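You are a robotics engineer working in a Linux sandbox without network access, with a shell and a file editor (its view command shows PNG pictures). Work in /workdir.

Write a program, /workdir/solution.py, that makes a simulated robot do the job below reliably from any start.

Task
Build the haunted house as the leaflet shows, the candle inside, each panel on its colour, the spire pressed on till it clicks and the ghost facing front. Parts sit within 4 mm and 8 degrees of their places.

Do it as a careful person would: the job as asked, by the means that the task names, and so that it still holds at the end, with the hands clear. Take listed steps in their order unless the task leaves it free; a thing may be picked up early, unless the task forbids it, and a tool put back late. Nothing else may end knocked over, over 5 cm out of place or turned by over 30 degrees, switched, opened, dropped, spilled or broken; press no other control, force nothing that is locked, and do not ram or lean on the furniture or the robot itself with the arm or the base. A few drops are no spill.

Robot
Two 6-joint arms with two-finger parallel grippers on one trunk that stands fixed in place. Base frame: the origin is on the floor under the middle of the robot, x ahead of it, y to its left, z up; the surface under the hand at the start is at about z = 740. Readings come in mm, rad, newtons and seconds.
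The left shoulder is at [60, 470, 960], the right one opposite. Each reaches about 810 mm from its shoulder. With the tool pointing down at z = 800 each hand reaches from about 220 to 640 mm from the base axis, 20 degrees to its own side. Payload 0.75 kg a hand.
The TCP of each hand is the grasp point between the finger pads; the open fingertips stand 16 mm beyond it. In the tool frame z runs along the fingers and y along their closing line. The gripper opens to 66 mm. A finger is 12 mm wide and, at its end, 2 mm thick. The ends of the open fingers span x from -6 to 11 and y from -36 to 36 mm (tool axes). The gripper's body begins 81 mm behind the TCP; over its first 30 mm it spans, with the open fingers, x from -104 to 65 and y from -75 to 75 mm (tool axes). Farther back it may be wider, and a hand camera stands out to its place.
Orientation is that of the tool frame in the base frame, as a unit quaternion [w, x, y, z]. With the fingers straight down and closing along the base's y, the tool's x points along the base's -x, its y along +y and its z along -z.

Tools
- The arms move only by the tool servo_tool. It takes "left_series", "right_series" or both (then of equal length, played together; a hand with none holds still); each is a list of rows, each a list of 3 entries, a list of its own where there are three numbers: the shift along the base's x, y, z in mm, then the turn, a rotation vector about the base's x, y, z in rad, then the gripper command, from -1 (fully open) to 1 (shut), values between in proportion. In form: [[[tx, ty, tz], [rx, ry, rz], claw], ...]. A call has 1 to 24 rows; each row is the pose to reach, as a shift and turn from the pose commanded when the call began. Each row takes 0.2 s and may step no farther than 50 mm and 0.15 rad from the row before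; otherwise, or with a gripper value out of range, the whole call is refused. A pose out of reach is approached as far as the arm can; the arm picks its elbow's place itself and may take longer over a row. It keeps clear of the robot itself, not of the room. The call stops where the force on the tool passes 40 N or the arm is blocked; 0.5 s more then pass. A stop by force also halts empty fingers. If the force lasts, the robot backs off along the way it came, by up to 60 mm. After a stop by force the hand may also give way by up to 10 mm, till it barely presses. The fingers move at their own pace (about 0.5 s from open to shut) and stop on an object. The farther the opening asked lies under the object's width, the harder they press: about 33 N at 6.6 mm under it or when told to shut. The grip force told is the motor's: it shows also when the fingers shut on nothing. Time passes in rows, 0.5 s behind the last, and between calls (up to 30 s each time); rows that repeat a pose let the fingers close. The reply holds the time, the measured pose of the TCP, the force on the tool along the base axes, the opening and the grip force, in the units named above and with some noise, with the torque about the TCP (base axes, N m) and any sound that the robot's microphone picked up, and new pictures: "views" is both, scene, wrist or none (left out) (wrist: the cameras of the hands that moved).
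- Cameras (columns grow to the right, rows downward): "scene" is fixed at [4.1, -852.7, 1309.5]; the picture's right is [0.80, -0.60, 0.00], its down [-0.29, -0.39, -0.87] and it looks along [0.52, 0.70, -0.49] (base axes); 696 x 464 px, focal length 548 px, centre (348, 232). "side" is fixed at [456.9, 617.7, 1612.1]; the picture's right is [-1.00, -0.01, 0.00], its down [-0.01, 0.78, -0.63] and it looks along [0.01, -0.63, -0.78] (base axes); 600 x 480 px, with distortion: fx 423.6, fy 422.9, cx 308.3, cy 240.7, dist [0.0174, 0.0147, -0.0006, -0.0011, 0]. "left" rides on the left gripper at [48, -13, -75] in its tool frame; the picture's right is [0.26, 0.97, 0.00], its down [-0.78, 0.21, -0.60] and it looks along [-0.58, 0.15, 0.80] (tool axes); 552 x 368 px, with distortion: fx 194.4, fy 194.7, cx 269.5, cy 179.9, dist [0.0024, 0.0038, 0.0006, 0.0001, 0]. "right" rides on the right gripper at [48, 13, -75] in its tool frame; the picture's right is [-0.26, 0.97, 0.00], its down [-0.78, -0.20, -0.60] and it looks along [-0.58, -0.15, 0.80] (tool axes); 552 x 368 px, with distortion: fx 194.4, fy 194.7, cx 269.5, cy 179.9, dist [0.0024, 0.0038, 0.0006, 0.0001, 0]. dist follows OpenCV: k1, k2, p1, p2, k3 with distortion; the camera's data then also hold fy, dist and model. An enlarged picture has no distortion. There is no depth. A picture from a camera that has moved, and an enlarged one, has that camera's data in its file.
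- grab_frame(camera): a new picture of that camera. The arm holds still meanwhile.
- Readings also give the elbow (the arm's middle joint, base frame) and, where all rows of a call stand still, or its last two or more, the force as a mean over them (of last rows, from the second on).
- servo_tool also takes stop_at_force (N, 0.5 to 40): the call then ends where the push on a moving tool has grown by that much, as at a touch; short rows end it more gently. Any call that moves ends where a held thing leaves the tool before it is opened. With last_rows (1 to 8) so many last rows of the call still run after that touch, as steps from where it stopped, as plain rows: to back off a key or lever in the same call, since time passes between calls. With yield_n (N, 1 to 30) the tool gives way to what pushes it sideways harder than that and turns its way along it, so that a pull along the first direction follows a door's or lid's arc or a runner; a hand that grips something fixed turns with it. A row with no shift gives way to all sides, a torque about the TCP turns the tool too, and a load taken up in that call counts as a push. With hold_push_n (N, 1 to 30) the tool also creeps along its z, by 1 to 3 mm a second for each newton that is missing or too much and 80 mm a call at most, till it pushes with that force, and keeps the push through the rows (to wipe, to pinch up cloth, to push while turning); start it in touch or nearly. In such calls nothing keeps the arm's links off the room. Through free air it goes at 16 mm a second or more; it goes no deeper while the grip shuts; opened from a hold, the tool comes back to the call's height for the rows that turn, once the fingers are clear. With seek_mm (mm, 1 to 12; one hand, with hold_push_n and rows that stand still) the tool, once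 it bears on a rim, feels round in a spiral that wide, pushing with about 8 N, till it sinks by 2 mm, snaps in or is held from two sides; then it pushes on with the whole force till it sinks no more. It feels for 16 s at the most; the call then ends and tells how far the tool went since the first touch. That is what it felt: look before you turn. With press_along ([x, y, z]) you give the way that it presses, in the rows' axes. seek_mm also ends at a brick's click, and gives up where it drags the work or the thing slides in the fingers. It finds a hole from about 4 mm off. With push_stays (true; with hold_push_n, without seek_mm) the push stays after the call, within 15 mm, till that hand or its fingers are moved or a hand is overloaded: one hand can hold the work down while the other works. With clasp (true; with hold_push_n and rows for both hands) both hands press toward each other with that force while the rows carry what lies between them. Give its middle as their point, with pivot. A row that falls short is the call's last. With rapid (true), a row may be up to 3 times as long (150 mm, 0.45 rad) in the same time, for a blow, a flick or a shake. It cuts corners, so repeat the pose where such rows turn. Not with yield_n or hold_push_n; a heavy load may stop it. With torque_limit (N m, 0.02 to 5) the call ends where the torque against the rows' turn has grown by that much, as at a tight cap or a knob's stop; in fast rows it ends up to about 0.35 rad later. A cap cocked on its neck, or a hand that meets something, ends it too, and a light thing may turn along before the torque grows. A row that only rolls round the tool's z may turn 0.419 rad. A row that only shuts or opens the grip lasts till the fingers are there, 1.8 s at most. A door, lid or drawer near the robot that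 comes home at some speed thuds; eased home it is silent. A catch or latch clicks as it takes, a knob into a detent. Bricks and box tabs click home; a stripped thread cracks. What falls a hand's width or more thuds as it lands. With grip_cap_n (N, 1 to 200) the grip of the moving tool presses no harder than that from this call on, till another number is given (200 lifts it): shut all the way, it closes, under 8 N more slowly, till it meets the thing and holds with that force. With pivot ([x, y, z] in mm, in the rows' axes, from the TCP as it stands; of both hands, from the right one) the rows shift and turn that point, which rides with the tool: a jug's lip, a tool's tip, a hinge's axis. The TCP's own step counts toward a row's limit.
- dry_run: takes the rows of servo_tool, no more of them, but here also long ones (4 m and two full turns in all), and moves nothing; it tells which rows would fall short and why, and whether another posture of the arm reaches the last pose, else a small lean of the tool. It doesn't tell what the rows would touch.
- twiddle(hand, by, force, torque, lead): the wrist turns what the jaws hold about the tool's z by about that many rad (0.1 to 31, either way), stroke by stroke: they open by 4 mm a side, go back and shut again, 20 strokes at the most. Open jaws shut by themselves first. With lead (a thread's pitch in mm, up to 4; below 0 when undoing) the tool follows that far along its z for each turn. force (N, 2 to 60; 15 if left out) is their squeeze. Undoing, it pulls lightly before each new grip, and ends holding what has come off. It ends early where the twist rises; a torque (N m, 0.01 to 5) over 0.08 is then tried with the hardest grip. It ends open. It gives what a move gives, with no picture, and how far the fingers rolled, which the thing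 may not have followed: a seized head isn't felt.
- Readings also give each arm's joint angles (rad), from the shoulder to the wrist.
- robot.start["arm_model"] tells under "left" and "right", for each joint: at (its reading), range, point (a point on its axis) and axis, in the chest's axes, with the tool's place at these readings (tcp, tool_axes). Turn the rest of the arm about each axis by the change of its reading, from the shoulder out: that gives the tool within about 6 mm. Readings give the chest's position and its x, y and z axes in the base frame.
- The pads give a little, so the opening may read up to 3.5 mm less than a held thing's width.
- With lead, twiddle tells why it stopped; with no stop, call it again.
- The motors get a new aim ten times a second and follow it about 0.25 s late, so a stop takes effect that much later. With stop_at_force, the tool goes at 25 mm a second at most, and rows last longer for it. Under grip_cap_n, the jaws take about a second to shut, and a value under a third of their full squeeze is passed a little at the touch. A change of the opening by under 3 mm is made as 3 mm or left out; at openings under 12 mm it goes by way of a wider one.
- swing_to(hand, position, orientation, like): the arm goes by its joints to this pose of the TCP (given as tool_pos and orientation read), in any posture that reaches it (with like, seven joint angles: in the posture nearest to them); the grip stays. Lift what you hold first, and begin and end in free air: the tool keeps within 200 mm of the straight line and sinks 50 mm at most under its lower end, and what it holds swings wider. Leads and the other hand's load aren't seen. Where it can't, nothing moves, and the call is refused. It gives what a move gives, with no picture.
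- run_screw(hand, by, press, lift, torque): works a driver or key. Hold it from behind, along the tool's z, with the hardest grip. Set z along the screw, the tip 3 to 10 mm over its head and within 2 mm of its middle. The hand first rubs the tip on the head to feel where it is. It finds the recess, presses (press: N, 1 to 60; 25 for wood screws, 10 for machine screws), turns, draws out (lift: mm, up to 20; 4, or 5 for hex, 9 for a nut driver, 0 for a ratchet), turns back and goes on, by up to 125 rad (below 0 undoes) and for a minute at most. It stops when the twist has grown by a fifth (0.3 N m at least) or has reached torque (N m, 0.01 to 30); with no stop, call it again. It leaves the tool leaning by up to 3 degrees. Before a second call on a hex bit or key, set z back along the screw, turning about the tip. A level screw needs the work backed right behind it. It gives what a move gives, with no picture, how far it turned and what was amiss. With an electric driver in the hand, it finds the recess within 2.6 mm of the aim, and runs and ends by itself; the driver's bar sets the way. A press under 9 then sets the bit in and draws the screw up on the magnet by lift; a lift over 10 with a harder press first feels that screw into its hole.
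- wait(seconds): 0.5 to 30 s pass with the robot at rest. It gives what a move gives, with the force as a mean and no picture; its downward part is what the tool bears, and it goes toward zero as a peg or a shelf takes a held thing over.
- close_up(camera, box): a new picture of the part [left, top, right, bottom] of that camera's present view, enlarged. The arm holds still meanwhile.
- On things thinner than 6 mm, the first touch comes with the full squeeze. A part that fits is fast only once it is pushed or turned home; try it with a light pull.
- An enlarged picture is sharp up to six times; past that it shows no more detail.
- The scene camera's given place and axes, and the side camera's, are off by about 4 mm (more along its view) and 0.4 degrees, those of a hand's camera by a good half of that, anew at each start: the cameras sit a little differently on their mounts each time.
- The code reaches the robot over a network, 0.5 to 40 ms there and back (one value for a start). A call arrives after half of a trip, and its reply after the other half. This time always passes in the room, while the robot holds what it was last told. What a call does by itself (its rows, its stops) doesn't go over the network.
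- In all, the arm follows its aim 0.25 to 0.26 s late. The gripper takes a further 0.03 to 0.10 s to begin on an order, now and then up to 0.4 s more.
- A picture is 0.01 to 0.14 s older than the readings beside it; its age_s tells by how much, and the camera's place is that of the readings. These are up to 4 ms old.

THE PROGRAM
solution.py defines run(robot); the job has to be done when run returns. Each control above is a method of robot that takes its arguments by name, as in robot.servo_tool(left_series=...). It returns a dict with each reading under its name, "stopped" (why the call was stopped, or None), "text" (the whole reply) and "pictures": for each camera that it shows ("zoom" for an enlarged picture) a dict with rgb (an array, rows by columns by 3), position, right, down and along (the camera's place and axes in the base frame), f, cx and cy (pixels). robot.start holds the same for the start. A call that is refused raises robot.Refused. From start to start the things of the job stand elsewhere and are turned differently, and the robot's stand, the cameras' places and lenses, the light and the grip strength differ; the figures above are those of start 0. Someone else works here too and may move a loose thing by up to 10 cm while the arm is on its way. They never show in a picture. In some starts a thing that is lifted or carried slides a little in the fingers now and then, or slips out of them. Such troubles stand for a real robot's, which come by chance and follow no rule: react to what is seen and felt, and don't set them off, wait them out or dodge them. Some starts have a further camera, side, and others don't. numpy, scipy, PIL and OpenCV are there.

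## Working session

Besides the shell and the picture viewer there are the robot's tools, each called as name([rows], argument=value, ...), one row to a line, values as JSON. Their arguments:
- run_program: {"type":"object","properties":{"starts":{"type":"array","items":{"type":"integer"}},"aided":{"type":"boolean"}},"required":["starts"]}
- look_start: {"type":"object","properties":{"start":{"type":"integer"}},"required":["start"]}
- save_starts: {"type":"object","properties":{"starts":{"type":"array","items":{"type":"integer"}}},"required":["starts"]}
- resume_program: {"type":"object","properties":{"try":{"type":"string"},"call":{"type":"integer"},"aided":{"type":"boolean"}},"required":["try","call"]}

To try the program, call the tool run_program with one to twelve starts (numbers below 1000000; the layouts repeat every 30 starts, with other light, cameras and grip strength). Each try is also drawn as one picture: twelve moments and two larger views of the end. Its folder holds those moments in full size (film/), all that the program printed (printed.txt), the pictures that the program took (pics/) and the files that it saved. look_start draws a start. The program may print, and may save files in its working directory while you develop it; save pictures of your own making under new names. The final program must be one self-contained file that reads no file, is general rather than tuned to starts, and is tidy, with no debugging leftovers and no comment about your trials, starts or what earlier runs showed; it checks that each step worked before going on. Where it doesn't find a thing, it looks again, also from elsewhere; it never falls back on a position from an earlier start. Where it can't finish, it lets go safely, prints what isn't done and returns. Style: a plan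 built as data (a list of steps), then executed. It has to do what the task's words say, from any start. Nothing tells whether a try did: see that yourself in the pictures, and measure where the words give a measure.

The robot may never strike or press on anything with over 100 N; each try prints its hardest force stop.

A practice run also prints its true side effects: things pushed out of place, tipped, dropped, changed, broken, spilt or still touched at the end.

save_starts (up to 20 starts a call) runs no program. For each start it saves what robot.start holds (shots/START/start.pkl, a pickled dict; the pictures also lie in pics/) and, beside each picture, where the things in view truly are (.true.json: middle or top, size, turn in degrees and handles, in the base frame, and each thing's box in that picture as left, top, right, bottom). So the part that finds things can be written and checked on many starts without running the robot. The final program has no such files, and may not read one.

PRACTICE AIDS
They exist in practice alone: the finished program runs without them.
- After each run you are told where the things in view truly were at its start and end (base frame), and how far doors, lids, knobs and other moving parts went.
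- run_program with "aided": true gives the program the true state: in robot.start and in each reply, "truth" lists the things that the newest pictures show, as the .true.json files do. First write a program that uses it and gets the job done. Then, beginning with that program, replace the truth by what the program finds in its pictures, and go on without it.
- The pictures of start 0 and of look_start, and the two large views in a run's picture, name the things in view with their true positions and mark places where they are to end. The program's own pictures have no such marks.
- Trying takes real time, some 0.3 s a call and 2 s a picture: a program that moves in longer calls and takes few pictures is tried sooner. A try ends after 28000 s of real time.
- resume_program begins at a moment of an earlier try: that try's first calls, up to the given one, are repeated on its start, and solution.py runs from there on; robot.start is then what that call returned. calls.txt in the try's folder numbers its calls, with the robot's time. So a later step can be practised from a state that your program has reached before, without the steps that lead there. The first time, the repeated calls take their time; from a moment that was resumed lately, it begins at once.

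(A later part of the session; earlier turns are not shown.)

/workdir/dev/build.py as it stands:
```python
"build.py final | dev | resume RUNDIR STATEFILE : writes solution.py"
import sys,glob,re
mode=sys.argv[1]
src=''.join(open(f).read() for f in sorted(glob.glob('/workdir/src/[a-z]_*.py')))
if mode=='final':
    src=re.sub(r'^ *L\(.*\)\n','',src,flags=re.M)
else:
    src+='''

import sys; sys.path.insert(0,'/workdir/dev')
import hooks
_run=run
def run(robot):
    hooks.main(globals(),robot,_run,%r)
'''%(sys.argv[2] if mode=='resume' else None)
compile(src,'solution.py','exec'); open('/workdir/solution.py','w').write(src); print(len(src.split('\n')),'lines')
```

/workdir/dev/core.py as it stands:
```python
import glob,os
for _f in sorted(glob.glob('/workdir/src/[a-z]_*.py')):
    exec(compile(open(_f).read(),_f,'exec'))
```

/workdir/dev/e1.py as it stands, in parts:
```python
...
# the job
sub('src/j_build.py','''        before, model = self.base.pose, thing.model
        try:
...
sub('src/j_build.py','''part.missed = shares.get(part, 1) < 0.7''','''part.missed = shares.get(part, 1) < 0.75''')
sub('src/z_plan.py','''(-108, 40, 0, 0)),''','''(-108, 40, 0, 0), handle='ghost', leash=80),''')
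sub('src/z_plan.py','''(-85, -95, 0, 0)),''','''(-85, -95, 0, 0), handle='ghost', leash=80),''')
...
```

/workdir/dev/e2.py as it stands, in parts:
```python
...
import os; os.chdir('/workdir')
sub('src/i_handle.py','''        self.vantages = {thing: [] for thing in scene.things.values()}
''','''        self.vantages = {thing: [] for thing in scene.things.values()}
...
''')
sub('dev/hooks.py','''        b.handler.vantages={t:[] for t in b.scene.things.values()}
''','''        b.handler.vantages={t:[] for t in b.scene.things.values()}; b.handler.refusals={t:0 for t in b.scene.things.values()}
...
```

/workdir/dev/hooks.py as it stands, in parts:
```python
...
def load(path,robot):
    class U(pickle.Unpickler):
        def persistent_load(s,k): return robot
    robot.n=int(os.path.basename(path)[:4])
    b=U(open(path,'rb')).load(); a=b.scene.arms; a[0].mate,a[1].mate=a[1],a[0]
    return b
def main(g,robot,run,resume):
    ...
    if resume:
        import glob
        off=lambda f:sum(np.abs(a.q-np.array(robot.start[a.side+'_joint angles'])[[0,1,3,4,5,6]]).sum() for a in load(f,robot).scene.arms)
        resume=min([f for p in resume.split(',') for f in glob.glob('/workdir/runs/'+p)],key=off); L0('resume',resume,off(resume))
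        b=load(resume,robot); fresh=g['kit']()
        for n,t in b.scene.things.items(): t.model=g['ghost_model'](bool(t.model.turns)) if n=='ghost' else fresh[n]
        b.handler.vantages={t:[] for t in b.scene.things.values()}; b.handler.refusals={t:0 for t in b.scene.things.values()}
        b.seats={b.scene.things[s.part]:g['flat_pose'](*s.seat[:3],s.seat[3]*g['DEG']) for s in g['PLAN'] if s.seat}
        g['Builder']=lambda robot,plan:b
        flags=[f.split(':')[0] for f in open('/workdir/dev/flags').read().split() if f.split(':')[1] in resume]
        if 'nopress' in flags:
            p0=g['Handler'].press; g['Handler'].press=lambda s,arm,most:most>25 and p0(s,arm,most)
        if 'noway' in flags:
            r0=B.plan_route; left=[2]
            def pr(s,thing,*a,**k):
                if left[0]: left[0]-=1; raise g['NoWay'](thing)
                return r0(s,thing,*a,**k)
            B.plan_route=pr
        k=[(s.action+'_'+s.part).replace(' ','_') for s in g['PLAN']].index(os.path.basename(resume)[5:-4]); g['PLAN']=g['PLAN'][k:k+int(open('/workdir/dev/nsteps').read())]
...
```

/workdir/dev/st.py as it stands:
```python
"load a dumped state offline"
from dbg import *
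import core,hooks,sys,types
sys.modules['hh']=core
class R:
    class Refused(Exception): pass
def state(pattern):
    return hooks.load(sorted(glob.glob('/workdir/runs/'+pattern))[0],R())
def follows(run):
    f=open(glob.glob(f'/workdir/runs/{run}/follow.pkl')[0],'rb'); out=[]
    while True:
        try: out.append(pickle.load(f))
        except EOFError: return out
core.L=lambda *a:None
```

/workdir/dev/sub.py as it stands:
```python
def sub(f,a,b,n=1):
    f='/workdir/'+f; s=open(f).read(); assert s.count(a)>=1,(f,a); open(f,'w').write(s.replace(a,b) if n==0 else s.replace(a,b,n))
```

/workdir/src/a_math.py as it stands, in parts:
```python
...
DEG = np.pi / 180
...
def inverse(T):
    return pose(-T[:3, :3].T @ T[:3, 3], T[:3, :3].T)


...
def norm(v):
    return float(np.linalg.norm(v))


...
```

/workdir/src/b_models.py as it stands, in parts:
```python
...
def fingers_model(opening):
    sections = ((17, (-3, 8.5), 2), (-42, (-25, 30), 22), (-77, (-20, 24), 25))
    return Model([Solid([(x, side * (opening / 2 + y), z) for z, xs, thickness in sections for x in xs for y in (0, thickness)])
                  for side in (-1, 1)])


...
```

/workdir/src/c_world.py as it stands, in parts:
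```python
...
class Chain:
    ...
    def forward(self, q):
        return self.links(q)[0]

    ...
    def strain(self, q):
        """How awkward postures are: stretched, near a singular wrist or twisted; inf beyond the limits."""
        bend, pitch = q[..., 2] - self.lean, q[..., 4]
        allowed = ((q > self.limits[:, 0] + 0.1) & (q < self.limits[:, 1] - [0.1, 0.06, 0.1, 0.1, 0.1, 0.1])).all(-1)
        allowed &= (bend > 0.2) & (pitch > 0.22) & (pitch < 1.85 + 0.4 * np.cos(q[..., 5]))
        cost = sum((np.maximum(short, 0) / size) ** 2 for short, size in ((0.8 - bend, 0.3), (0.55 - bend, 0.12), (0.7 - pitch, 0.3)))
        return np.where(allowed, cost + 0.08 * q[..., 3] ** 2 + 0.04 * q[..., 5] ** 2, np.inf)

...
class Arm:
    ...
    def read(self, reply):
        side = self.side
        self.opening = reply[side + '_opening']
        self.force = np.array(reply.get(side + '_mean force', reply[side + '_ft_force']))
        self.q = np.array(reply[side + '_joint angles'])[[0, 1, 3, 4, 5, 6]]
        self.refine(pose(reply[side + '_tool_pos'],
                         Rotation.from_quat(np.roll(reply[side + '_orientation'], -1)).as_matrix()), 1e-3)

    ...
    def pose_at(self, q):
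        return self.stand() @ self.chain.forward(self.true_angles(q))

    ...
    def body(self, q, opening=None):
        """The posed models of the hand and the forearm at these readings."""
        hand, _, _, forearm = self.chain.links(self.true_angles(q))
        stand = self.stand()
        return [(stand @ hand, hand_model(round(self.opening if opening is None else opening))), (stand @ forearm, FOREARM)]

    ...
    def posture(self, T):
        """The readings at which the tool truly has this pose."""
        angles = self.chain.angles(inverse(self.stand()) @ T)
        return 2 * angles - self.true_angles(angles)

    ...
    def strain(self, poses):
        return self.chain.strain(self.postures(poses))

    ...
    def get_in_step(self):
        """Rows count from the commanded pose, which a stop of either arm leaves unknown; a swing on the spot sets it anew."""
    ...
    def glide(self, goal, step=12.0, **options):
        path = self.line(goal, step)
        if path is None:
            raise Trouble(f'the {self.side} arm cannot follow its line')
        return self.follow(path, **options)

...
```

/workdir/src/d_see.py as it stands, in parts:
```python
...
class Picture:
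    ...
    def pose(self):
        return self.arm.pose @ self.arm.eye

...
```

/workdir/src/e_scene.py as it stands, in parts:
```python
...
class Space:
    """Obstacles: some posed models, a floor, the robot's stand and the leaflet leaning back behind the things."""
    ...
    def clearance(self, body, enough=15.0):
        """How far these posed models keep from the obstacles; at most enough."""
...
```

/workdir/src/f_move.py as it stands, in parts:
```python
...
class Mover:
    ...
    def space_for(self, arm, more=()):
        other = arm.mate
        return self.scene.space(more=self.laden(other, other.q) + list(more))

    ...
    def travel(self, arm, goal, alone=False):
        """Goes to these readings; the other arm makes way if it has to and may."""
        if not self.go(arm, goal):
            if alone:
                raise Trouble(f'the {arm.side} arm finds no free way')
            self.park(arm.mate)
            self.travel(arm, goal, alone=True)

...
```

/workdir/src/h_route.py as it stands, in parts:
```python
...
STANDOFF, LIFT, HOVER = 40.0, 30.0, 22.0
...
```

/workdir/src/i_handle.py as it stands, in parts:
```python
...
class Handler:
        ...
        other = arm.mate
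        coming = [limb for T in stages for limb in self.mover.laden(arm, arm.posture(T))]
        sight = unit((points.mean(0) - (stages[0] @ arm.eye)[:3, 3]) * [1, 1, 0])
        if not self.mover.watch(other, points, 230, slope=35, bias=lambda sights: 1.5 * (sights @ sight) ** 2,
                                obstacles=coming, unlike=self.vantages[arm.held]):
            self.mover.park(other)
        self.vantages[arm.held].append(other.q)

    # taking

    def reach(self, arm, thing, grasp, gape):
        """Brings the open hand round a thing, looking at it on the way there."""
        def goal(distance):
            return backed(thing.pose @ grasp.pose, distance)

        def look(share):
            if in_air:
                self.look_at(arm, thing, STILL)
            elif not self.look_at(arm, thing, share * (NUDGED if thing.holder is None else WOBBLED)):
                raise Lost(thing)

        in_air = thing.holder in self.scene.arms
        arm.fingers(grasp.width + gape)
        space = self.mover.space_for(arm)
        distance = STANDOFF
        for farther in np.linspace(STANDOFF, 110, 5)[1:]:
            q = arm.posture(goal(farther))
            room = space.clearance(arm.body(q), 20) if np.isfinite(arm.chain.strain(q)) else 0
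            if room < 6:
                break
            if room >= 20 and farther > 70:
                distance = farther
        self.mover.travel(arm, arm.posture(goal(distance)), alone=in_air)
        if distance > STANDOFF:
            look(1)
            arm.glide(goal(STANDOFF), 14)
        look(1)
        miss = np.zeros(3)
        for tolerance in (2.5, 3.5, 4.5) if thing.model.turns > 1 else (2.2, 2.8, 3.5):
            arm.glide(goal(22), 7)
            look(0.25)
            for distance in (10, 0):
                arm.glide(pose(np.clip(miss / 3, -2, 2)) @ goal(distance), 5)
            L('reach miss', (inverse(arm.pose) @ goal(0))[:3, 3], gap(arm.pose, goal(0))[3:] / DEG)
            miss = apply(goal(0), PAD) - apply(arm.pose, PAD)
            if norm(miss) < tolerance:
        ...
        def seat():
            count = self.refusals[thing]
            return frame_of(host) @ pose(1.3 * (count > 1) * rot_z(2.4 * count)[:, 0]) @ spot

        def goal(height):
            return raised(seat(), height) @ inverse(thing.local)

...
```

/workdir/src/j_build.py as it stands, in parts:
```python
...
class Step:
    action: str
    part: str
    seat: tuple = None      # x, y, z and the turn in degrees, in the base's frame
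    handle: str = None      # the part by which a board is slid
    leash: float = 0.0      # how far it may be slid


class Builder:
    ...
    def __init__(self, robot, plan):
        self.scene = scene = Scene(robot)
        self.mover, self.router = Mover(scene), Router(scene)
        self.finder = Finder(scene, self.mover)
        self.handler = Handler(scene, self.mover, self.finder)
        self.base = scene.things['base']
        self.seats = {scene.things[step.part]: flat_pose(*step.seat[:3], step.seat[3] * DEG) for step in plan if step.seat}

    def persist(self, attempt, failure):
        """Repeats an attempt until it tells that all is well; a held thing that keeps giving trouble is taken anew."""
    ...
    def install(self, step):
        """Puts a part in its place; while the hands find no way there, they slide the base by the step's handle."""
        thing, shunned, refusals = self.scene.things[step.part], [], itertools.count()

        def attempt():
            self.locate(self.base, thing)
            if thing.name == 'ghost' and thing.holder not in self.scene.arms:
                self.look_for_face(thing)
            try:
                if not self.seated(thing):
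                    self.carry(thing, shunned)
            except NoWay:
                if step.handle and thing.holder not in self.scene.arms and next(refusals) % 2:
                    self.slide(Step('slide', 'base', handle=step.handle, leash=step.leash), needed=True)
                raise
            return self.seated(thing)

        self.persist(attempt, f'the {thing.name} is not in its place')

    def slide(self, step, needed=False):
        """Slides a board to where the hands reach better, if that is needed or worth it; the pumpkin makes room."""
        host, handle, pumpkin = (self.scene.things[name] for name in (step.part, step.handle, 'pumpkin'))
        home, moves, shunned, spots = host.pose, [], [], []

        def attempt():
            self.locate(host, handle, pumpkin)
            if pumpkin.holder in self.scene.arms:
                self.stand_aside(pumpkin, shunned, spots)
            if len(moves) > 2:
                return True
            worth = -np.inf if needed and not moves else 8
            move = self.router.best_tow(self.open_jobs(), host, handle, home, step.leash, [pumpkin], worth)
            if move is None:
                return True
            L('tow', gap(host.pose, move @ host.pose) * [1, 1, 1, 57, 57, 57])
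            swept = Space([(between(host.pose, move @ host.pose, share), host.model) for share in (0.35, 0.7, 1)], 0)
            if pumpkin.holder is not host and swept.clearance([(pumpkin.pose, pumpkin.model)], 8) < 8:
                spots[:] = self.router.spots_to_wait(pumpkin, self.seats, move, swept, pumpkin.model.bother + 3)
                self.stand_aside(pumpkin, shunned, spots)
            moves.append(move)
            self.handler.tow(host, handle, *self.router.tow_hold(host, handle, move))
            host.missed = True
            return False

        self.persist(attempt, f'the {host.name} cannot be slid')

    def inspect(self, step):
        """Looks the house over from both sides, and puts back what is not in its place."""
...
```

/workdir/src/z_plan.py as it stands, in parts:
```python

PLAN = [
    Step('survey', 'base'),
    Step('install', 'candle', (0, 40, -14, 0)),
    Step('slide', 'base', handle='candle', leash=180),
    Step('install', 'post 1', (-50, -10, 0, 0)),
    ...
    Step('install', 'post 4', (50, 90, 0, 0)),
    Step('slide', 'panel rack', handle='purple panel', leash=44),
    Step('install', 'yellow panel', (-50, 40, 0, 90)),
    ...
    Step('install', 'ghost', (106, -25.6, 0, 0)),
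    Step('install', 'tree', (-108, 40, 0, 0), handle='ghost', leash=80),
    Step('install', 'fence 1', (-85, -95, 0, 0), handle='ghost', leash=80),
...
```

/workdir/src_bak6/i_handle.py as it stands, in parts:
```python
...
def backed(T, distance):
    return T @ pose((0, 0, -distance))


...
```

```bash
cd /workdir; grep -n "===== install yellow" -A28 runs/037_start198/log.txt | cut -c1-190; ls runs/037_start198/state
```

```text
283: 527 ===== install yellow panel 314 cpu 73
284- 527 route yellow panel 1.4 14.0 [('left', array([418., 108., 772.]), array([ 0.,  0., 63.]))]
285- 546   p107 l panel rack sh 0.99 n 96 su 7 [-2.   3.1 -0.1  0.1  0.1 -0. ]
286- 546   p107 l yellow panel sh 1.00 n 46 su 0 [-0.2 -0.   0.   0.3 -1.3 -0.1]
287- 549   p108 l panel rack sh 0.63 n 37 su 13 [-1.2  4.1 -0.   0.1  0.1  0.8]
288- 549   p108 l panel rack sh 0.78 n 45 su 3 [-2.3  5.5 -0.   0.   0.  -0. ]
289- 549   p108 l yellow panel sh 0.00 n 0 su 0 [-0.  0. -0. -0. -0.  0.]
290- 549   p108 l yellow panel sh 0.00 n 0 su 0 [-0.  0.  0. -0. -0.  0.]
291- 549   p108 l yellow panel sh 0.08 n 3 su 3 [-11.4   0.7  -0.   -0.2  -2.7  -0. ]
292- 549 TROUBLE the yellow panel is not where it was
293- 555   p109 l panel rack sh 0.91 n 162 su 5 [ 1.6 -1.9  0.9 -0.2 -0.1 -0.6]
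294- 560   p110 l yellow panel sh 0.94 n 66 su 14 [ 1.4 -0.6  0.9  0.8  7.4  0.1]
295- 560 route yellow panel inf 14.0 [('left', array([419., 108., 772.]), array([-18.,   0.,  63.]))]
296- 560 route yellow panel inf 6.0 [('left', array([419., 108., 772.]), array([-18.,   0.,  63.]))]
297- 560 TROUBLE there is no way to move the yellow panel
298- 564   p111 l panel rack sh 0.95 n 195 su 2 [ 0.1 -2.1  0.2 -0.1 -0.1 -0.1]
299- 570   p112 l yellow panel sh 1.00 n 53 su 0 [ 0.4  0.   0.  -0.4  0.6 -0. ]
300- 571 route yellow panel inf 14.0 [('left', array([419., 108., 772.]), array([-18.,   0.,  63.]))]
301- 571 route yellow panel inf 6.0 [('left', array([419., 108., 772.]), array([-18.,   0.,  63.]))]
302- 571 TROUBLE there is no way to move the yellow panel
303- 578   p113 l panel rack sh 0.89 n 198 su 1 [-0.1 -0.6  0.5 -0.  -0.  -0.1]
304- 586   p114 l yellow panel sh 0.98 n 67 su 0 [-0.2  0.8  0.1 -0.   0.   0.2]
305- 587 route yellow panel inf 14.0 [('left', array([419., 108., 772.]), array([-18.,   0.,  63.]))]
306- 587 route yellow panel inf 6.0 [('left', array([419., 108., 772.]), array([-18.,   0.,  63.]))]
307- 587 TROUBLE there is no way to move the yellow panel
308- 596   p115 l panel rack sh 0.97 n 229 su 3 [ 0.5  1.5  1.  -0.1 -0.1 -0.2]
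309- 602   p116 l yellow panel sh 0.89 n 71 su 0 [-0.3 -0.3 -0.   0.2  0.1  0.1]
310- 602 route yellow panel inf 14.0 [('left', array([419., 108., 772.]), array([-18.,   0.,  63.]))]
311- 602 route yellow panel inf 6.0 [('left', array([419., 108., 772.]), array([-18.,   0.,  63.]))]
0000_survey_base.pkl
0081_install_candle.pkl
0120_slide_base.pkl
0174_install_post_1.pkl
0205_install_post_2.pkl
0240_install_post_3.pkl
0283_install_post_4.pkl
0314_install_yellow_panel.pkl
0314_slide_panel_rack.pkl
```

```bash
cd /workdir/dev; python - <<'EOF'
from st import *
b=state('037_start198/state/*install_yellow_panel.pkl'); sc=b.scene; arm=sc.arms[0]
F=[f for f in follows('037_start198') if 527<=f['t']<=556]
for f in F:
    T0,T1,G=arm.pose_at(f['q0']),arm.pose_at(f['q']),arm.pose_at(f['path'][-1])
    print(round(f['t']),f['side'],len(f['path']),'from',T0[:3,3].round(),'goal',G[:3,3].round(1),'miss(tool)',(inverse(T1)@G)[:3,3].round(1),'dq',((f['q']-f['path'][-1])*1e3).round(),'q',f['path'][-1].round(2),'strain',arm.chain.strain(f['path'][-1]).round(1), 'force',f['force'])
y=sc.things['yellow panel']; print(y.pose.round(2), sc.things['panel rack'].pose[:3,3])
for n in (107,108):
    d=pickle.load(open(f'/workdir/runs/037_start198/fit/{n}.pkl','rb')); print(d['hands']['left'][0].round(2), d['things']['yellow panel'][:3,3], (inverse(d['things']['yellow panel'])@d['hands']['left'][0])[:3,3])
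EOF
python mont.py /tmp/m.png 2 ../runs/037_start198/fit/107.jpg ../runs/037_start198/fit/108.jpg 2>&1 | tail -2; cat mont.py
```

```text
536 right 24 from [445.  -7. 902.] goal [ 341.   416.8 1086.2] miss(tool) [-0.3  0.9 -0. ] dq [ 4. -0.  0. -0.  0.  3.] q [ 0.18 -0.37  1.88 -0.02  1.49  0.21] strain 0.0 force [3.1 1.2 2. ]
546 left 36 from [ 321.   62. 1013.] goal [638.1 484.8 926.2] miss(tool) [-1.6 -1.9  3. ] dq [ -1.   1. -12.  -4.  -2.  -5.] q [-0.04  0.99  0.41 -0.01  1.8  -1.63] strain 12.0 force [ 2.7 -0.2  1.1]
549 left 6 from [640. 487. 929.] goal [633.9 486.7 855.7] miss(tool) [-0.3  4.  -6. ] dq [-1. -0. 20. -2. -5.  1.] q [-0.04  0.92  0.79 -0.02  1.47 -1.63] strain 0.6 force [-6.2 -1.3 -1.4]
551 right 1 from [ 341.  416. 1086.] goal [ 341.1  416.9 1086.3] miss(tool) [-1.5  0.   1.4] dq [ 2. -6.  1. -2.  4.  4.] q [ 0.18 -0.37  1.88 -0.02  1.49  0.21] strain 0.0 force [-0.9  0.2 -1.7]
555 left 16 from [630. 488. 850.] goal [ 526.9  558.  1023.1] miss(tool) [1.4 0.3 1.6] dq [  3.   5. -14.  -3.   8.   4.] q [-0.33  0.49  1.03  0.31  1.79 -0.63] strain 0.0 force [4.9 2.3 1.1]
[[ -0.07   1.    -0.01 639.18]
 [ -1.    -0.07   0.   486.99]
 [  0.     0.01   1.   746.24]
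 [  0.     0.     0.     1.  ]] [562.93 430.23 759.95]
[[  0.07   1.     0.02 640.36]
 [  1.    -0.07   0.   487.16]
 [  0.     0.02  -1.   929.69]
 [  0.     0.     0.     1.  ]] [639.18 486.99 746.24] [  0.01   2.14 183.43]
[[  0.07   1.     0.01 630.32]
 [  1.    -0.07   0.01 488.13]
 [  0.01   0.01  -1.   850.08]
 [  0.     0.     0.     1.  ]] [637.71 488.56 746.24] [  0.36  -4.47 104.01]
                                                   ~~~^^^^^^^^^^^^^
ValueError: invalid literal for int() with base 10: '../runs/037_start198/fit/107.jpg'
import sys,cv2,numpy as np
def mont(files,out,cols=3,w=None):
    ims=[cv2.imread(f) if isinstance(f,str) else f for f in files]
    if w: ims=[cv2.resize(i,(w,int(i.shape[0]*w/i.shape[1])),interpolation=cv2.INTER_AREA if w<i.shape[1] else cv2.INTER_CUBIC) for i in ims]
    H=max(i.shape[0] for i in ims);W=max(i.shape[1] for i in ims)
    rows=(len(ims)+cols-1)//cols
    o=np.zeros((rows*H,cols*W,3),np.uint8)
    for k,i in enumerate(ims):
        o[k//cols*H:k//cols*H+i.shape[0],k%cols*W:k%cols*W+i.shape[1]]=i
        if isinstance(files[k],str): cv2.putText(o,files[k][-30:],(k%cols*W+3,k//cols*H+14),0,0.45,(0,0,255),1)
    cv2.imwrite(out,o)
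if __name__=='__main__':
    mont(sys.argv[4:],sys.argv[1],int(sys.argv[2]),int(sys.argv[3]) or None)
```

```bash
cd /workdir; python - <<'EOF'
import sys; sys.path.insert(0,'dev')
from sub import sub
sub('src/i_handle.py','''    # taking

''','''    # taking

    def stops(self, arm, thing, tool):
        """How far before a grasp the hand looks: from afar if there is room, before its tips pass the thing, and close."""
        space, own = self.mover.space_for(arm), Space([(thing.pose, thing.model)], 0)
        far = near = STANDOFF
        for distance in np.linspace(STANDOFF, 110, 5)[1:]:
            q = arm.posture(backed(tool, distance))
            strain, room = arm.chain.strain(q), space.clearance(arm.body(q), 20)
            if room < 6 or np.isinf(strain):
                break
            if own.clearance([(backed(tool, near), fingers_model(0))], 3) < 3:
                far = near = distance
            elif room >= 20 and distance > 70 and strain < 6:
                far = distance
        return sorted({far, near, STANDOFF}, reverse=True)

''')
sub('src/i_handle.py','''        space = self.mover.space_for(arm)
        distance = STANDOFF
        for farther in np.linspace(STANDOFF, 110, 5)[1:]:
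            q = arm.posture(goal(farther))
            room = space.clearance(arm.body(q), 20) if np.isfinite(arm.chain.strain(q)) else 0
            if room < 6:
                break
            if room >= 20 and farther > 70:
                distance = farther
        self.mover.travel(arm, arm.posture(goal(distance)), alone=in_air)
        if distance > STANDOFF:
            look(1)
            arm.glide(goal(STANDOFF), 14)
        look(1)
''','''        stops = self.stops(arm, thing, goal(0))
        L('stops', stops)
        self.mover.travel(arm, arm.posture(goal(stops[0])), alone=in_air)
        look(1)
        for distance in stops[1:]:
            arm.glide(goal(distance), 10)
            look(1)
''')
sub('src/j_build.py','''    leash: float = 0.0      # how far it may be slid
''','''    leash: float = 0.0      # how far it may be slid in all
    remedy: 'Step' = None   # the slide that helps while the hands find no way
''')
sub('src/j_build.py','''step.seat[3] * DEG) for step in plan if step.seat}
''','''step.seat[3] * DEG) for step in plan if step.seat}
        self.slid = collections.Counter()
''')
sub('src/j_build.py','''        """Puts a part in its place; while the hands find no way there, they slide the base by the step's handle."""
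''','''        """Puts a part in its place."""
''')
sub('src/j_build.py','''                if step.handle and thing.holder not in self.scene.arms and next(refusals) % 2:
                    self.slide(Step('slide', 'base', handle=step.handle, leash=step.leash), needed=True)
''','''                if step.remedy and thing.holder not in self.scene.arms and next(refusals) % 2:
                    self.slide(step.remedy, needed=True)
''')
sub('src/j_build.py','''        home, moves, shunned, spots = host.pose, [], [], []
''','''        home, leash, moves, shunned, spots = host.pose, step.leash - self.slid[handle], [], [], []
''')
sub('src/j_build.py','''            if len(moves) > 2:
''','''            if len(moves) > 2 or handle.holder is not host:
''')
sub('src/j_build.py','host, handle, home, step.leash, [pumpkin]','host, handle, home, leash, [pumpkin]')
sub('src/j_build.py','''        self.persist(attempt, f'the {host.name} cannot be slid')
''','''        self.persist(attempt, f'the {host.name} cannot be slid')
        self.slid[handle] += norm((host.pose - home)[:2, 3]) * bool(moves)
''')
s=open('src/z_plan.py').read()
s=s.replace('''PLAN = [
''','''SLIDE_BASE = Step('slide', 'base', handle='candle', leash=180)
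SLIDE_RACK = Step('slide', 'panel rack', handle='purple panel', leash=44)
SLIDE_HOUSE = Step('slide', 'base', handle='ghost', leash=100)

PLAN = [
''').replace("    Step('slide', 'base', handle='candle', leash=180),","    SLIDE_BASE,").replace("    Step('slide', 'panel rack', handle='purple panel', leash=44),","    SLIDE_RACK,").replace("handle='ghost', leash=80","remedy=SLIDE_HOUSE")
import re
s=re.sub(r"(Step\('install', '\w+ panel', \([^)]*\))\)",r"\1, remedy=SLIDE_RACK)",s)
open('src/z_plan.py','w').write(s)
EOF
sed -n 1,32p src/z_plan.py; sed -n 1,22p src/a_math.py; grep -l "towed" runs/03[2-4]*/log.txt | xargs grep -c "towed" | awk -F: '$2>2' | head -20; grep -A400 "===== install tree" runs/03[1-4]*/log.txt | grep " tow" | cut -c1-150
```

```text
SLIDE_BASE = Step('slide', 'base', handle='candle', leash=180)
SLIDE_RACK = Step('slide', 'panel rack', handle='purple panel', leash=44)
SLIDE_HOUSE = Step('slide', 'base', handle='ghost', leash=100)

PLAN = [
    Step('survey', 'base'),
    Step('install', 'candle', (0, 40, -14, 0)),
    SLIDE_BASE,
    Step('install', 'post 1', (-50, -10, 0, 0)),
    Step('install', 'post 2', (50, -10, 0, 0)),
    Step('install', 'post 3', (-50, 90, 0, 0)),
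    Step('install', 'post 4', (50, 90, 0, 0)),
    SLIDE_RACK,
    Step('install', 'yellow panel', (-50, 40, 0, 90), remedy=SLIDE_RACK),
    Step('install', 'green panel', (0, 90, 0, 0), remedy=SLIDE_RACK),
    Step('install', 'orange panel', (0, -10, 0, 0), remedy=SLIDE_RACK),
    Step('install', 'purple panel', (50, 40, 0, 90), remedy=SLIDE_RACK),
    Step('install', 'ceiling', (0, 40, 100, 0)),
    Step('install', 'roof', (0, 40, 106, 0)),
    Step('install', 'spire', (0, 40, 176, 0)),
    Step('install', 'pumpkin', (-50, -56, 0, 0)),
    Step('install', 'ghost', (106, -25.6, 0, 0)),
    Step('install', 'tree', (-108, 40, 0, 0), remedy=SLIDE_HOUSE),
    Step('install', 'fence 1', (-85, -95, 0, 0), remedy=SLIDE_HOUSE),
    Step('install', 'fence 2', (85, -95, 0, 0), remedy=SLIDE_HOUSE),
    Step('inspect', 'base'),
]


def run(robot):
"""Builds the haunted house kit with two soft arms and their hand cameras.

Every thing is modelled as convex solids. Their outlines are fitted to the hand cameras' pictures,
and one Kalman filter holds the things' poses together with the arms' calibration. The job itself
is the list PLAN at the end of this file. Lengths are in mm, angles in rad unless named degrees.
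"""
import contextlib
import functools
import heapq
import itertools
from dataclasses import dataclass

import cv2
import numpy as np
from scipy.spatial import ConvexHull
from scipy.spatial.transform import Rotation

DEG = np.pi / 180
UP = np.array([0.0, 0.0, 1.0])


class Trouble(Exception):
runs/033_start162/log.txt:4
runs/033_start170/log.txt:3
```

```bash
cd /workdir; python - <<'EOF'
import sys; sys.path.insert(0,'dev')
from sub import sub
sub('src/j_build.py',"self.slid = collections.Counter()","self.slid = dict.fromkeys(scene.things.values(), 0.0)    # by handle, how far its board has been slid")
sub('src/z_plan.py',"handle='ghost', leash=100","handle='ghost', leash=80")
sub('dev/hooks.py',"        g['Builder']=lambda robot,plan:b\n","        b.__dict__.setdefault('slid',dict.fromkeys(b.scene.things.values(),0.0))\n        g['Builder']=lambda robot,plan:b\n")
EOF
echo 4 > dev/nsteps; python dev/build.py resume '037_start198/state/*install_yellow_panel.pkl'; cat dev/flags
```

```text
2666 lines
nopress:start145 noway:start140
```

resume_program(try="037_start198", call=314)

```text
start 198: the program ran to its end; ended at 825 s after 188 calls; force stops 0; side effects: none; picture: runs/038_start198/film.png
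truly, at the start (base frame, mm): haunted house base middle [472.0, 84.0, 761.0], turned -97.0 degrees; battery candle middle [305.0, 223.0, 767.0], turned 130.0 degrees; corner post middle [567.0, -162.0, 810.0], turned -73.0 degrees; corner post middle [584.0, -218.0, 810.0], turned -73.0 degrees; corner post middle [600.0, -273.0, 810.0], turned -73.0 degrees; corner post middle [617.0, -329.0, 810.0], turned -73.0 degrees; door panel middle [576.0, 499.0, 795.0], turned -93.0 degrees; bat panel middle [480.0, 504.0, 795.0], turned -93.0 degrees; cat panel middle [624.0, 496.0, 795.0], turned -93.0 degrees; web panel middle [528.0, 501.0, 795.0], turned -93.0 degrees; ceiling plate middle [326.0, 466.0, 784.0], turned 80.0 degrees; house roof middle [344.0, -235.0, 775.0], turned -140.0 degrees; bare tree middle [619.0, 372.0, 811.0], turned -93.0 degrees; little ghost middle [544.0, -320.0, 780.0], turned -73.0 degrees; picket fence middle [475.0, 380.0, 773.0], turned -93.0 degrees; picket fence middle [547.0, 376.0, 773.0], turned -93.0 degrees
truly, at the end (base frame, mm): haunted house base middle [365.0, 70.0, 761.0], turned -98.0 degrees; battery candle middle [404.0, 64.0, 785.0], turned -173.0 degrees; corner post middle [362.0, 121.0, 822.0], turned -7.0 degrees; corner post middle [348.0, 22.0, 822.0], turned -9.0 degrees; corner post middle [462.0, 107.0, 822.0], turned -8.0 degrees; corner post middle [447.0, 8.0, 822.0], turned -10.0 degrees; door panel middle [356.0, 71.0, 821.0], turned 81.0 degrees; bat panel middle [397.0, 15.0, 821.0], turned -8.0 degrees; cat panel middle [413.0, 114.0, 821.0], turned -9.0 degrees; web panel middle [455.0, 57.0, 821.0], turned -99.0 degrees; ceiling plate middle [326.0, 466.0, 784.0], turned 80.0 degrees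; house roof middle [344.0, -235.0, 775.0], turned -140.0 degrees; bare tree middle [619.0, 372.0, 811.0], turned -93.0 degrees; little ghost middle [545.0, -320.0, 780.0], turned -73.0 degrees; picket fence middle [475.0, 380.0, 773.0], turned -93.0 degrees; picket fence middle [547.0, 376.0, 773.0], turned -93.0 degrees
The haunted house is built.
time 387 cpu 14
```

```bash
cd /workdir; grep -n "stops\|reach miss\|TROUBLE" runs/038_start198/log.txt; python - <<'EOF'
import sys; sys.path.insert(0,'dev')
from sub import sub
sub('dev/hooks.py',"        if 'nopress' in flags:","""        if 'reread' in flags:
            for a in b.scene.arms: a.read(robot.start); a.command=a.chain.forward(a.q); a.in_step=False; a.claw=1-a.opening/33
            for a in b.scene.arms: a.get_in_step()
            b.scene.things[[s.part for s in g['PLAN'] if (s.action+'_'+s.part).replace(' ','_')==os.path.basename(resume)[5:-4]][0]].missed=True
        if 'nopress' in flags:""")
EOF
sed -n 314,335p runs/037_start198/calls.txt | tr '\n' ';'; echo "reread:start198" > dev/flags; echo 1 > dev/nsteps; python dev/build.py resume '037_start198/state/*install_yellow_panel.pkl'
```

```text
4:   8 stops [np.float64(75.0), np.float64(57.5), 40.0]
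13:  25 reach miss [-0.2 -1.   2. ] [-0.   0.4  0. ]
79: 111 stops [np.float64(110.0), np.float64(57.5), 40.0]
93: 125 reach miss [-0.4  0.1  1.4] [ 0.  -0.1 -0.2]
139: 198 stops [np.float64(110.0), np.float64(57.5), 40.0]
148: 210 reach miss [0.6 0.7 0.3] [ 0.1 -0.1  0.1]
193: 293 stops [np.float64(110.0), np.float64(57.5), 40.0]
202: 310 reach miss [0.3 1.2 0.2] [ 0.1 -0.3 -0.1]
314 535.9 s close_up;315 544.1 s servo_tool;316 545.8 s servo_tool;317 546.9 s servo_tool;318 551.7 s servo_tool;319 555.8 s servo_tool;320 555.8 s close_up;321 558.0 s servo_tool;322 558.0 s close_up;323 559.3 s servo_tool;324 563.6 s servo_tool;325 563.6 s close_up;326 564.8 s servo_tool;327 569.1 s servo_tool;328 569.1 s close_up;329 570.6 s servo_tool;330 573.3 s servo_tool;331 573.3 s close_up;332 574.3 s servo_tool;333 579.0 s servo_tool;334 580.4 s servo_tool;335 580.4 s close_up;2666 lines
```

resume_program(try="037_start198", call=328)

```text
start 198: the program ran to its end; ended at 726 s after 88 calls; force stops 0; side effects: none; picture: runs/039_start198/film.png
truly, at the start (base frame, mm): haunted house base middle [472.0, 84.0, 761.0], turned -97.0 degrees; battery candle middle [305.0, 223.0, 767.0], turned 130.0 degrees; corner post middle [567.0, -162.0, 810.0], turned -73.0 degrees; corner post middle [584.0, -218.0, 810.0], turned -73.0 degrees; corner post middle [600.0, -273.0, 810.0], turned -73.0 degrees; corner post middle [617.0, -329.0, 810.0], turned -73.0 degrees; door panel middle [576.0, 499.0, 795.0], turned -93.0 degrees; bat panel middle [480.0, 504.0, 795.0], turned -93.0 degrees; cat panel middle [624.0, 496.0, 795.0], turned -93.0 degrees; web panel middle [528.0, 501.0, 795.0], turned -93.0 degrees; ceiling plate middle [326.0, 466.0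, 784.0], turned 80.0 degrees; house roof middle [344.0, -235.0, 775.0], turned -140.0 degrees; bare tree middle [619.0, 372.0, 811.0], turned -93.0 degrees; little ghost middle [544.0, -320.0, 780.0], turned -73.0 degrees; picket fence middle [475.0, 380.0, 773.0], turned -93.0 degrees; picket fence middle [547.0, 376.0, 773.0], turned -93.0 degrees
truly, at the end (base frame, mm): haunted house base middle [365.0, 70.0, 761.0], turned -98.0 degrees; battery candle middle [404.0, 64.0, 785.0], turned -173.0 degrees; corner post middle [362.0, 121.0, 822.0], turned -7.0 degrees; corner post middle [348.0, 22.0, 822.0], turned -9.0 degrees; corner post middle [462.0, 107.0, 822.0], turned -9.0 degrees; corner post middle [446.0, 7.0, 822.0], turned -8.0 degrees; door panel middle [526.0, 492.0, 795.0], turned -85.0 degrees; bat panel middle [432.0, 484.0, 795.0], turned -85.0 degrees; cat panel middle [412.0, 114.0, 821.0], turned -8.0 degrees; web panel middle [478.0, 488.0, 795.0], turned -85.0 degrees; ceiling plate middle [326.0, 466.0, 784.0], turned 80.0 degrees; house roof middle [344.0, -235.0, 775.0], turned -140.0 degrees; bare tree middle [589.0, 374.0, 811.0], turned -85.0 degrees; little ghost middle [545.0, -320.0, 780.0], turned -73.0 degrees; picket fence middle [446.0, 362.0, 773.0], turned -85.0 degrees; picket fence middle [518.0, 368.0, 773.0], turned -85.0 degrees
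there is no way to move the yellow panel; trying again
there is no way to move the yellow panel; trying again
The haunted house is built.
time 185 cpu 30
```

```bash
cd /workdir; grep -n "tow" runs/039_start198/log.txt; python - <<'EOF'
import sys; sys.path.insert(0,'dev')
from sub import sub
sub('dev/hooks.py',"            for a in b.scene.arms: a.get_in_step()\n","            for a in b.scene.arms: a.get_in_step()\n            b.base.missed=True\n")
EOF
echo "reread:start196" > dev/flags; echo 1 > dev/nsteps; python dev/build.py resume '037_start196/state/*install_ghost.pkl'
```

```text
12:  43 tow [-37.7  -9.8   0.   -0.   -0.    7.4]
27:  79 towed [-45.8 -19.1   0. ] [-48.9 -19.4   0. ] 7.880512345806518 [5.9 1.7 0.2]
2666 lines
```

resume_program(try="036_start196", call=684)

```text
start 196: the program ran to its end; ended at 1334 s after 89 calls; force stops 0; side effects: none; picture: runs/040_start196/film.png
truly, at the start (base frame, mm): haunted house base middle [506.0, -20.0, 761.0], turned -102.0 degrees; battery candle middle [370.0, 185.0, 767.0], turned 90.0 degrees; corner post middle [570.0, -228.0, 810.0], turned -90.0 degrees; corner post middle [570.0, -286.0, 810.0], turned -90.0 degrees; corner post middle [570.0, -344.0, 810.0], turned -90.0 degrees; corner post middle [570.0, -402.0, 810.0], turned -90.0 degrees; door panel middle [567.0, 401.0, 795.0], turned -87.0 degrees; bat panel middle [471.0, 396.0, 795.0], turned -87.0 degrees; cat panel middle [615.0, 404.0, 795.0], turned -87.0 degrees; web panel middle [519.0, 398.0, 795.0], turned -87.0 degrees; ceiling plate middle [330.0, 365.0, 784.0], turned -98.0 degrees; house roof middle [355.0, -333.0, 775.0], turned 106.0 degrees; bare tree middle [624.0, 280.0, 811.0],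 turned -87.0 degrees; little ghost middle [420.0, -469.0, 773.0], turned 69.0 degrees; picket fence middle [481.0, 272.0, 773.0], turned -87.0 degrees; picket fence middle [553.0, 276.0, 773.0], turned -87.0 degrees
truly, at the end (base frame, mm): haunted house base middle [371.0, 55.0, 761.0], turned -99.0 degrees; battery candle middle [410.0, 50.0, 785.0], turned -40.0 degrees; corner post middle [369.0, 106.0, 822.0], turned -9.0 degrees; corner post middle [354.0, 7.0, 822.0], turned -9.0 degrees; corner post middle [468.0, 90.0, 822.0], turned -99.0 degrees; corner post middle [452.0, -8.0, 822.0], turned -9.0 degrees; door panel middle [362.0, 56.0, 821.0], turned -99.0 degrees; bat panel middle [403.0, 0.0, 821.0], turned 171.0 degrees; cat panel middle [419.0, 99.0, 821.0], turned -9.0 degrees; web panel middle [460.0, 41.0, 821.0], turned 81.0 degrees; ceiling plate middle [411.0, 48.0, 916.0], turned 81.0 degrees; house roof middle [410.0, 49.0, 913.0], turned -98.0 degrees; bare tree middle [625.0, 280.0, 811.0], turned -87.0 degrees; little ghost middle [330.0, -46.0, 792.0], turned -99.0 degrees; picket fence middle [481.0, 272.0, 773.0], turned -87.0 degrees; picket fence middle [553.0, 276.0, 773.0], turned -87.0 degrees
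The haunted house is built.
time 140 cpu 9
```

```bash
cd /workdir; cat runs/040_start196/log.txt | cut -c1-130 | head -60; echo "" > dev/flags; echo 20 > dev/nsteps; python dev/build.py final; python dev/lint.py; cp solution.py dev/final_041.py; python dev/build.py dev; df -h /workdir | tail -1
```

```text
   0 resume /workdir/runs/037_start196/state/0641_install_ghost.pkl 8.009503137408075
   1 ===== install ghost 643 cpu 0
  10   p1 l base sh 0.99 n 409 su 9 [-3.   0.1 -0.4  0.1  0.  -1.1]
  17   p2 r ghost sh 0.00 n 0 su 0 [0. 0. 0. 0. 0. 0.]
  17   p2 r ghost sh 0.00 n 0 su 0 [0. 0. 0. 0. 0. 0.]
  17   p2 r ghost sh 0.00 n 0 su 0 [-0.  -0.1 -0.  -0.  -0.   0. ]
  17   p2 r ghost sh 0.00 n 0 su 0 [0. 0. 0. 0. 0. 0.]
  17   p2 r ghost sh 0.40 n 20 su 3 [-2.8 -9.8 -0.3  0.1 -0.2  1.2]
  17   p2 r ghost sh 0.39 n 19 su 0 [-1.5  3.3  0.1 -0.1  0.1  0.5]
  17   p2 r ghost sh 0.19 n 9 su 22 [ -7.8 -27.8  -0.7   0.4  -0.3   0.3]
  17   p2 r ghost sh 0.77 n 34 su 0 [-0.3  0.8 -0.   0.1 -0.   0.6]
  17   p2 r ghost sh 0.46 n 21 su 5 [  3.    9.2   0.2  -0.1   0.  -11.1]
  17   p2 r ghost sh 0.45 n 21 su 3 [-4.2  2.2  0.1 -0.   0.  11.6]
  17   p2 r ghost sh 0.72 n 97 su 1 [-0.3  0.6 -0.  -0.6  0.2 -0.6]
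  17   p2 r ghost sh 0.79 n 99 su 0 [-0.1  0.1 -0.  -0.3 -0.1 -0.2]
  18 route ghost 6.7 14.0 [('right', array([ 398., -180.,  752.]), array([-1., -2., 32.])), ('right', array([331., -43., 772.]), a
  20 stops [np.float64(110.0), 40.0]
  24   p3 r ghost sh 0.93 n 101 su 2 [ 0.4  1.8 -0.4  0.  -0.3  0.1]
  26   p4 r ghost sh 0.90 n 99 su 0 [-0.3  0.3 -0.2  0.  -0.2  0.1]
  28   p5 r ghost sh 0.91 n 104 su 0 [ 0.1 -0.2 -0.1  0.  -0.1  0.2]
  29 reach miss [0.6 0.7 0.8] [ 0.  -0.1 -0.1]
  31 grip 27.4 [ 0.6  0.   0.8 -0.  -0.   0. ]
  34 lifted [ 0.1 -0.2 30.3] [ 3.3  2.9 -2.8]
  35   p6 r ghost sh 0.77 n 56 su 2 [-0.   0.4 -2.6  1.5  0.1 -0.2]
  35   p6 r ghost sh 0.70 n 57 su 0 [ 0.2  0.4 -3.3  1.9  0.2  0.1]
  56   p7 l ghost sh 0.71 n 43 su 0 [-0.3 -0.2  0.2  0.   0.6  0.1]
  56   p7 l ghost sh 0.74 n 47 su 0 [-0.3 -0.3  0.2 -0.2  0.8  0.2]
  56   p7 l ghost sh 0.74 n 47 su 0 [-0.4 -0.4  0.3 -0.6  1.   0.6]
  56   p8 r ghost sh 0.76 n 66 su 1 [ 0.7 -0.1 -0.   0.2 -0.4  0.1]
  58 miss 16 [ -1.3  -1.1 -17.4] [-0.5  0.2  0.1]
  60   p9 l ghost sh 0.75 n 42 su 0 [ 0.2 -0.3  0.2 -0.   0.2  0. ]
  60   p9 l ghost sh 0.71 n 41 su 0 [ 0.1 -0.3  0.2 -0.2  0.4 -0.1]
  60   p9 l ghost sh 0.71 n 41 su 0 [ 0.1 -0.4  0.2 -0.4  0.5 -0.2]
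  60   p10 r ghost sh 0.79 n 68 su 0 [ 0.3 -0.  -0.1  0.2 -0.3  0.1]
  60 miss 10 [ -2.4  -0.8 -12. ] [-0.6  0.1  0.2]
  61 miss 6 [-1.8 -1.4 -9.1] [-0.6  0.4  0.3]
  63 miss 3 [-1.  -0.1 -4.6] [-0.4  0.2  0.1]
  64    at 0 left [0.5 0.3 2.1] [-1.  -2.1  1.1]
  64    at 0 left [0.6 0.2 0.1] [-2.4 -3.3  6.5]
  65   p11 l ghost sh 0.88 n 66 su 0 [-0.3 -0.1 -0.2 -0.   0.3 -0. ]
  65 is down [ 0.4  0.2  0.  -0.   0.2  0.1]
  68   p12 l ghost sh 0.79 n 80 su 0 [ 0.2  0.1 -0.2 -0.2 -0.  -0.4]
  69   p12 l ghost sh 0.76 n 81 su 0 [ 0.2 -0.1 -0.3 -0.3 -0.1 -0.1]
  69   p12 l ghost sh 0.78 n 78 su 0 [ 0.3  0.3  0.1 -0.4  0.1 -0.9]
  69   p13 r ghost sh 0.79 n 91 su 0 [ 0.1  0.6 -0.1 -0.  -0.3  0.2]
  70 route ghost 0.1 14.0 [('right', array([331., -44., 772.]), array([ 1., -0., 33.]))]
  75 stops [np.float64(110.0), 40.0]
  82   p14 r ghost sh 0.87 n 107 su 1 [-0.1  0.1  0.5 -0.3  0.   0.1]
  84   p15 r ghost sh 0.94 n 118 su 0 [-0.5 -0.1  0.2  0.  -0.   0.1]
  86   p16 r ghost sh 0.93 n 112 su 0 [ 0.1 -0.1  0.2  0.2 -0.1  0.1]
  88 reach miss [1.2 1.3 1.8] [-0.2  0.3  0.1]
  92   p17 r ghost sh 0.93 n 111 su 0 [ 0.2  0.2  0.3  0.1 -0.   0. ]
  94 reach miss [1.4 0.8 1.7] [-0.3  0.2  0.3]
  96 grip 26.3 [ 1.4  0.   1.7 -0.   0.3 -0. ]
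  97 lifted [ 0.1  0.8 30.1] [-0.5 -0.3 -1.6]
  98   p18 r ghost sh 0.90 n 64 su 1 [-0.6  0.2 -0.1  0.7  1.  -0.3]
 109   p19 l base sh 0.99 n 186 su 1 [-1.4 -0.2 -0.1  0.1 -0.  -0.1]
 109   p19 l ghost sh 0.77 n 59 su 2 [ 1.  -0.5  0.3 -1.5  0.5 -0. ]
 109   p19 l ghost sh 0.86 n 60 su 1 [ 1.  -1.   0.4 -3.5  0.5  0. ]
 109   p19 l ghost sh 0.90 n 61 su 0 [ 1.1 -1.4  0.5 -4.1  0.3  0.1]
2645 lines
never loaded: ['_', 'inspect', 'run']
undefined: []
unused in survey {'step'}
unused in inspect {'step'}
long []
[(7, 'import contextlib'), (8, 'import functools'), (9, 'import heapq'), (10, 'import itertools'), (11, 'from dataclasses import dataclass'), (13, 'import cv2'), (14, 'import numpy as np'), (15, 'from scipy.spatial import ConvexHull'), (16, 'from scipy.spatial.transform import Rotation'), (2390, "print(f'{trouble}; trying again')"), (2602, 'print(trouble)'), (2640, "print(f'Stopped: {trouble}. Not done:', ', '.join(f'{left.action} {left.part}' for left in PLAN[number:]))"), (2643, "print('The haunted house is built.')")]
2666 lines
/dev/vda        252G   30G   52G  37% /
```

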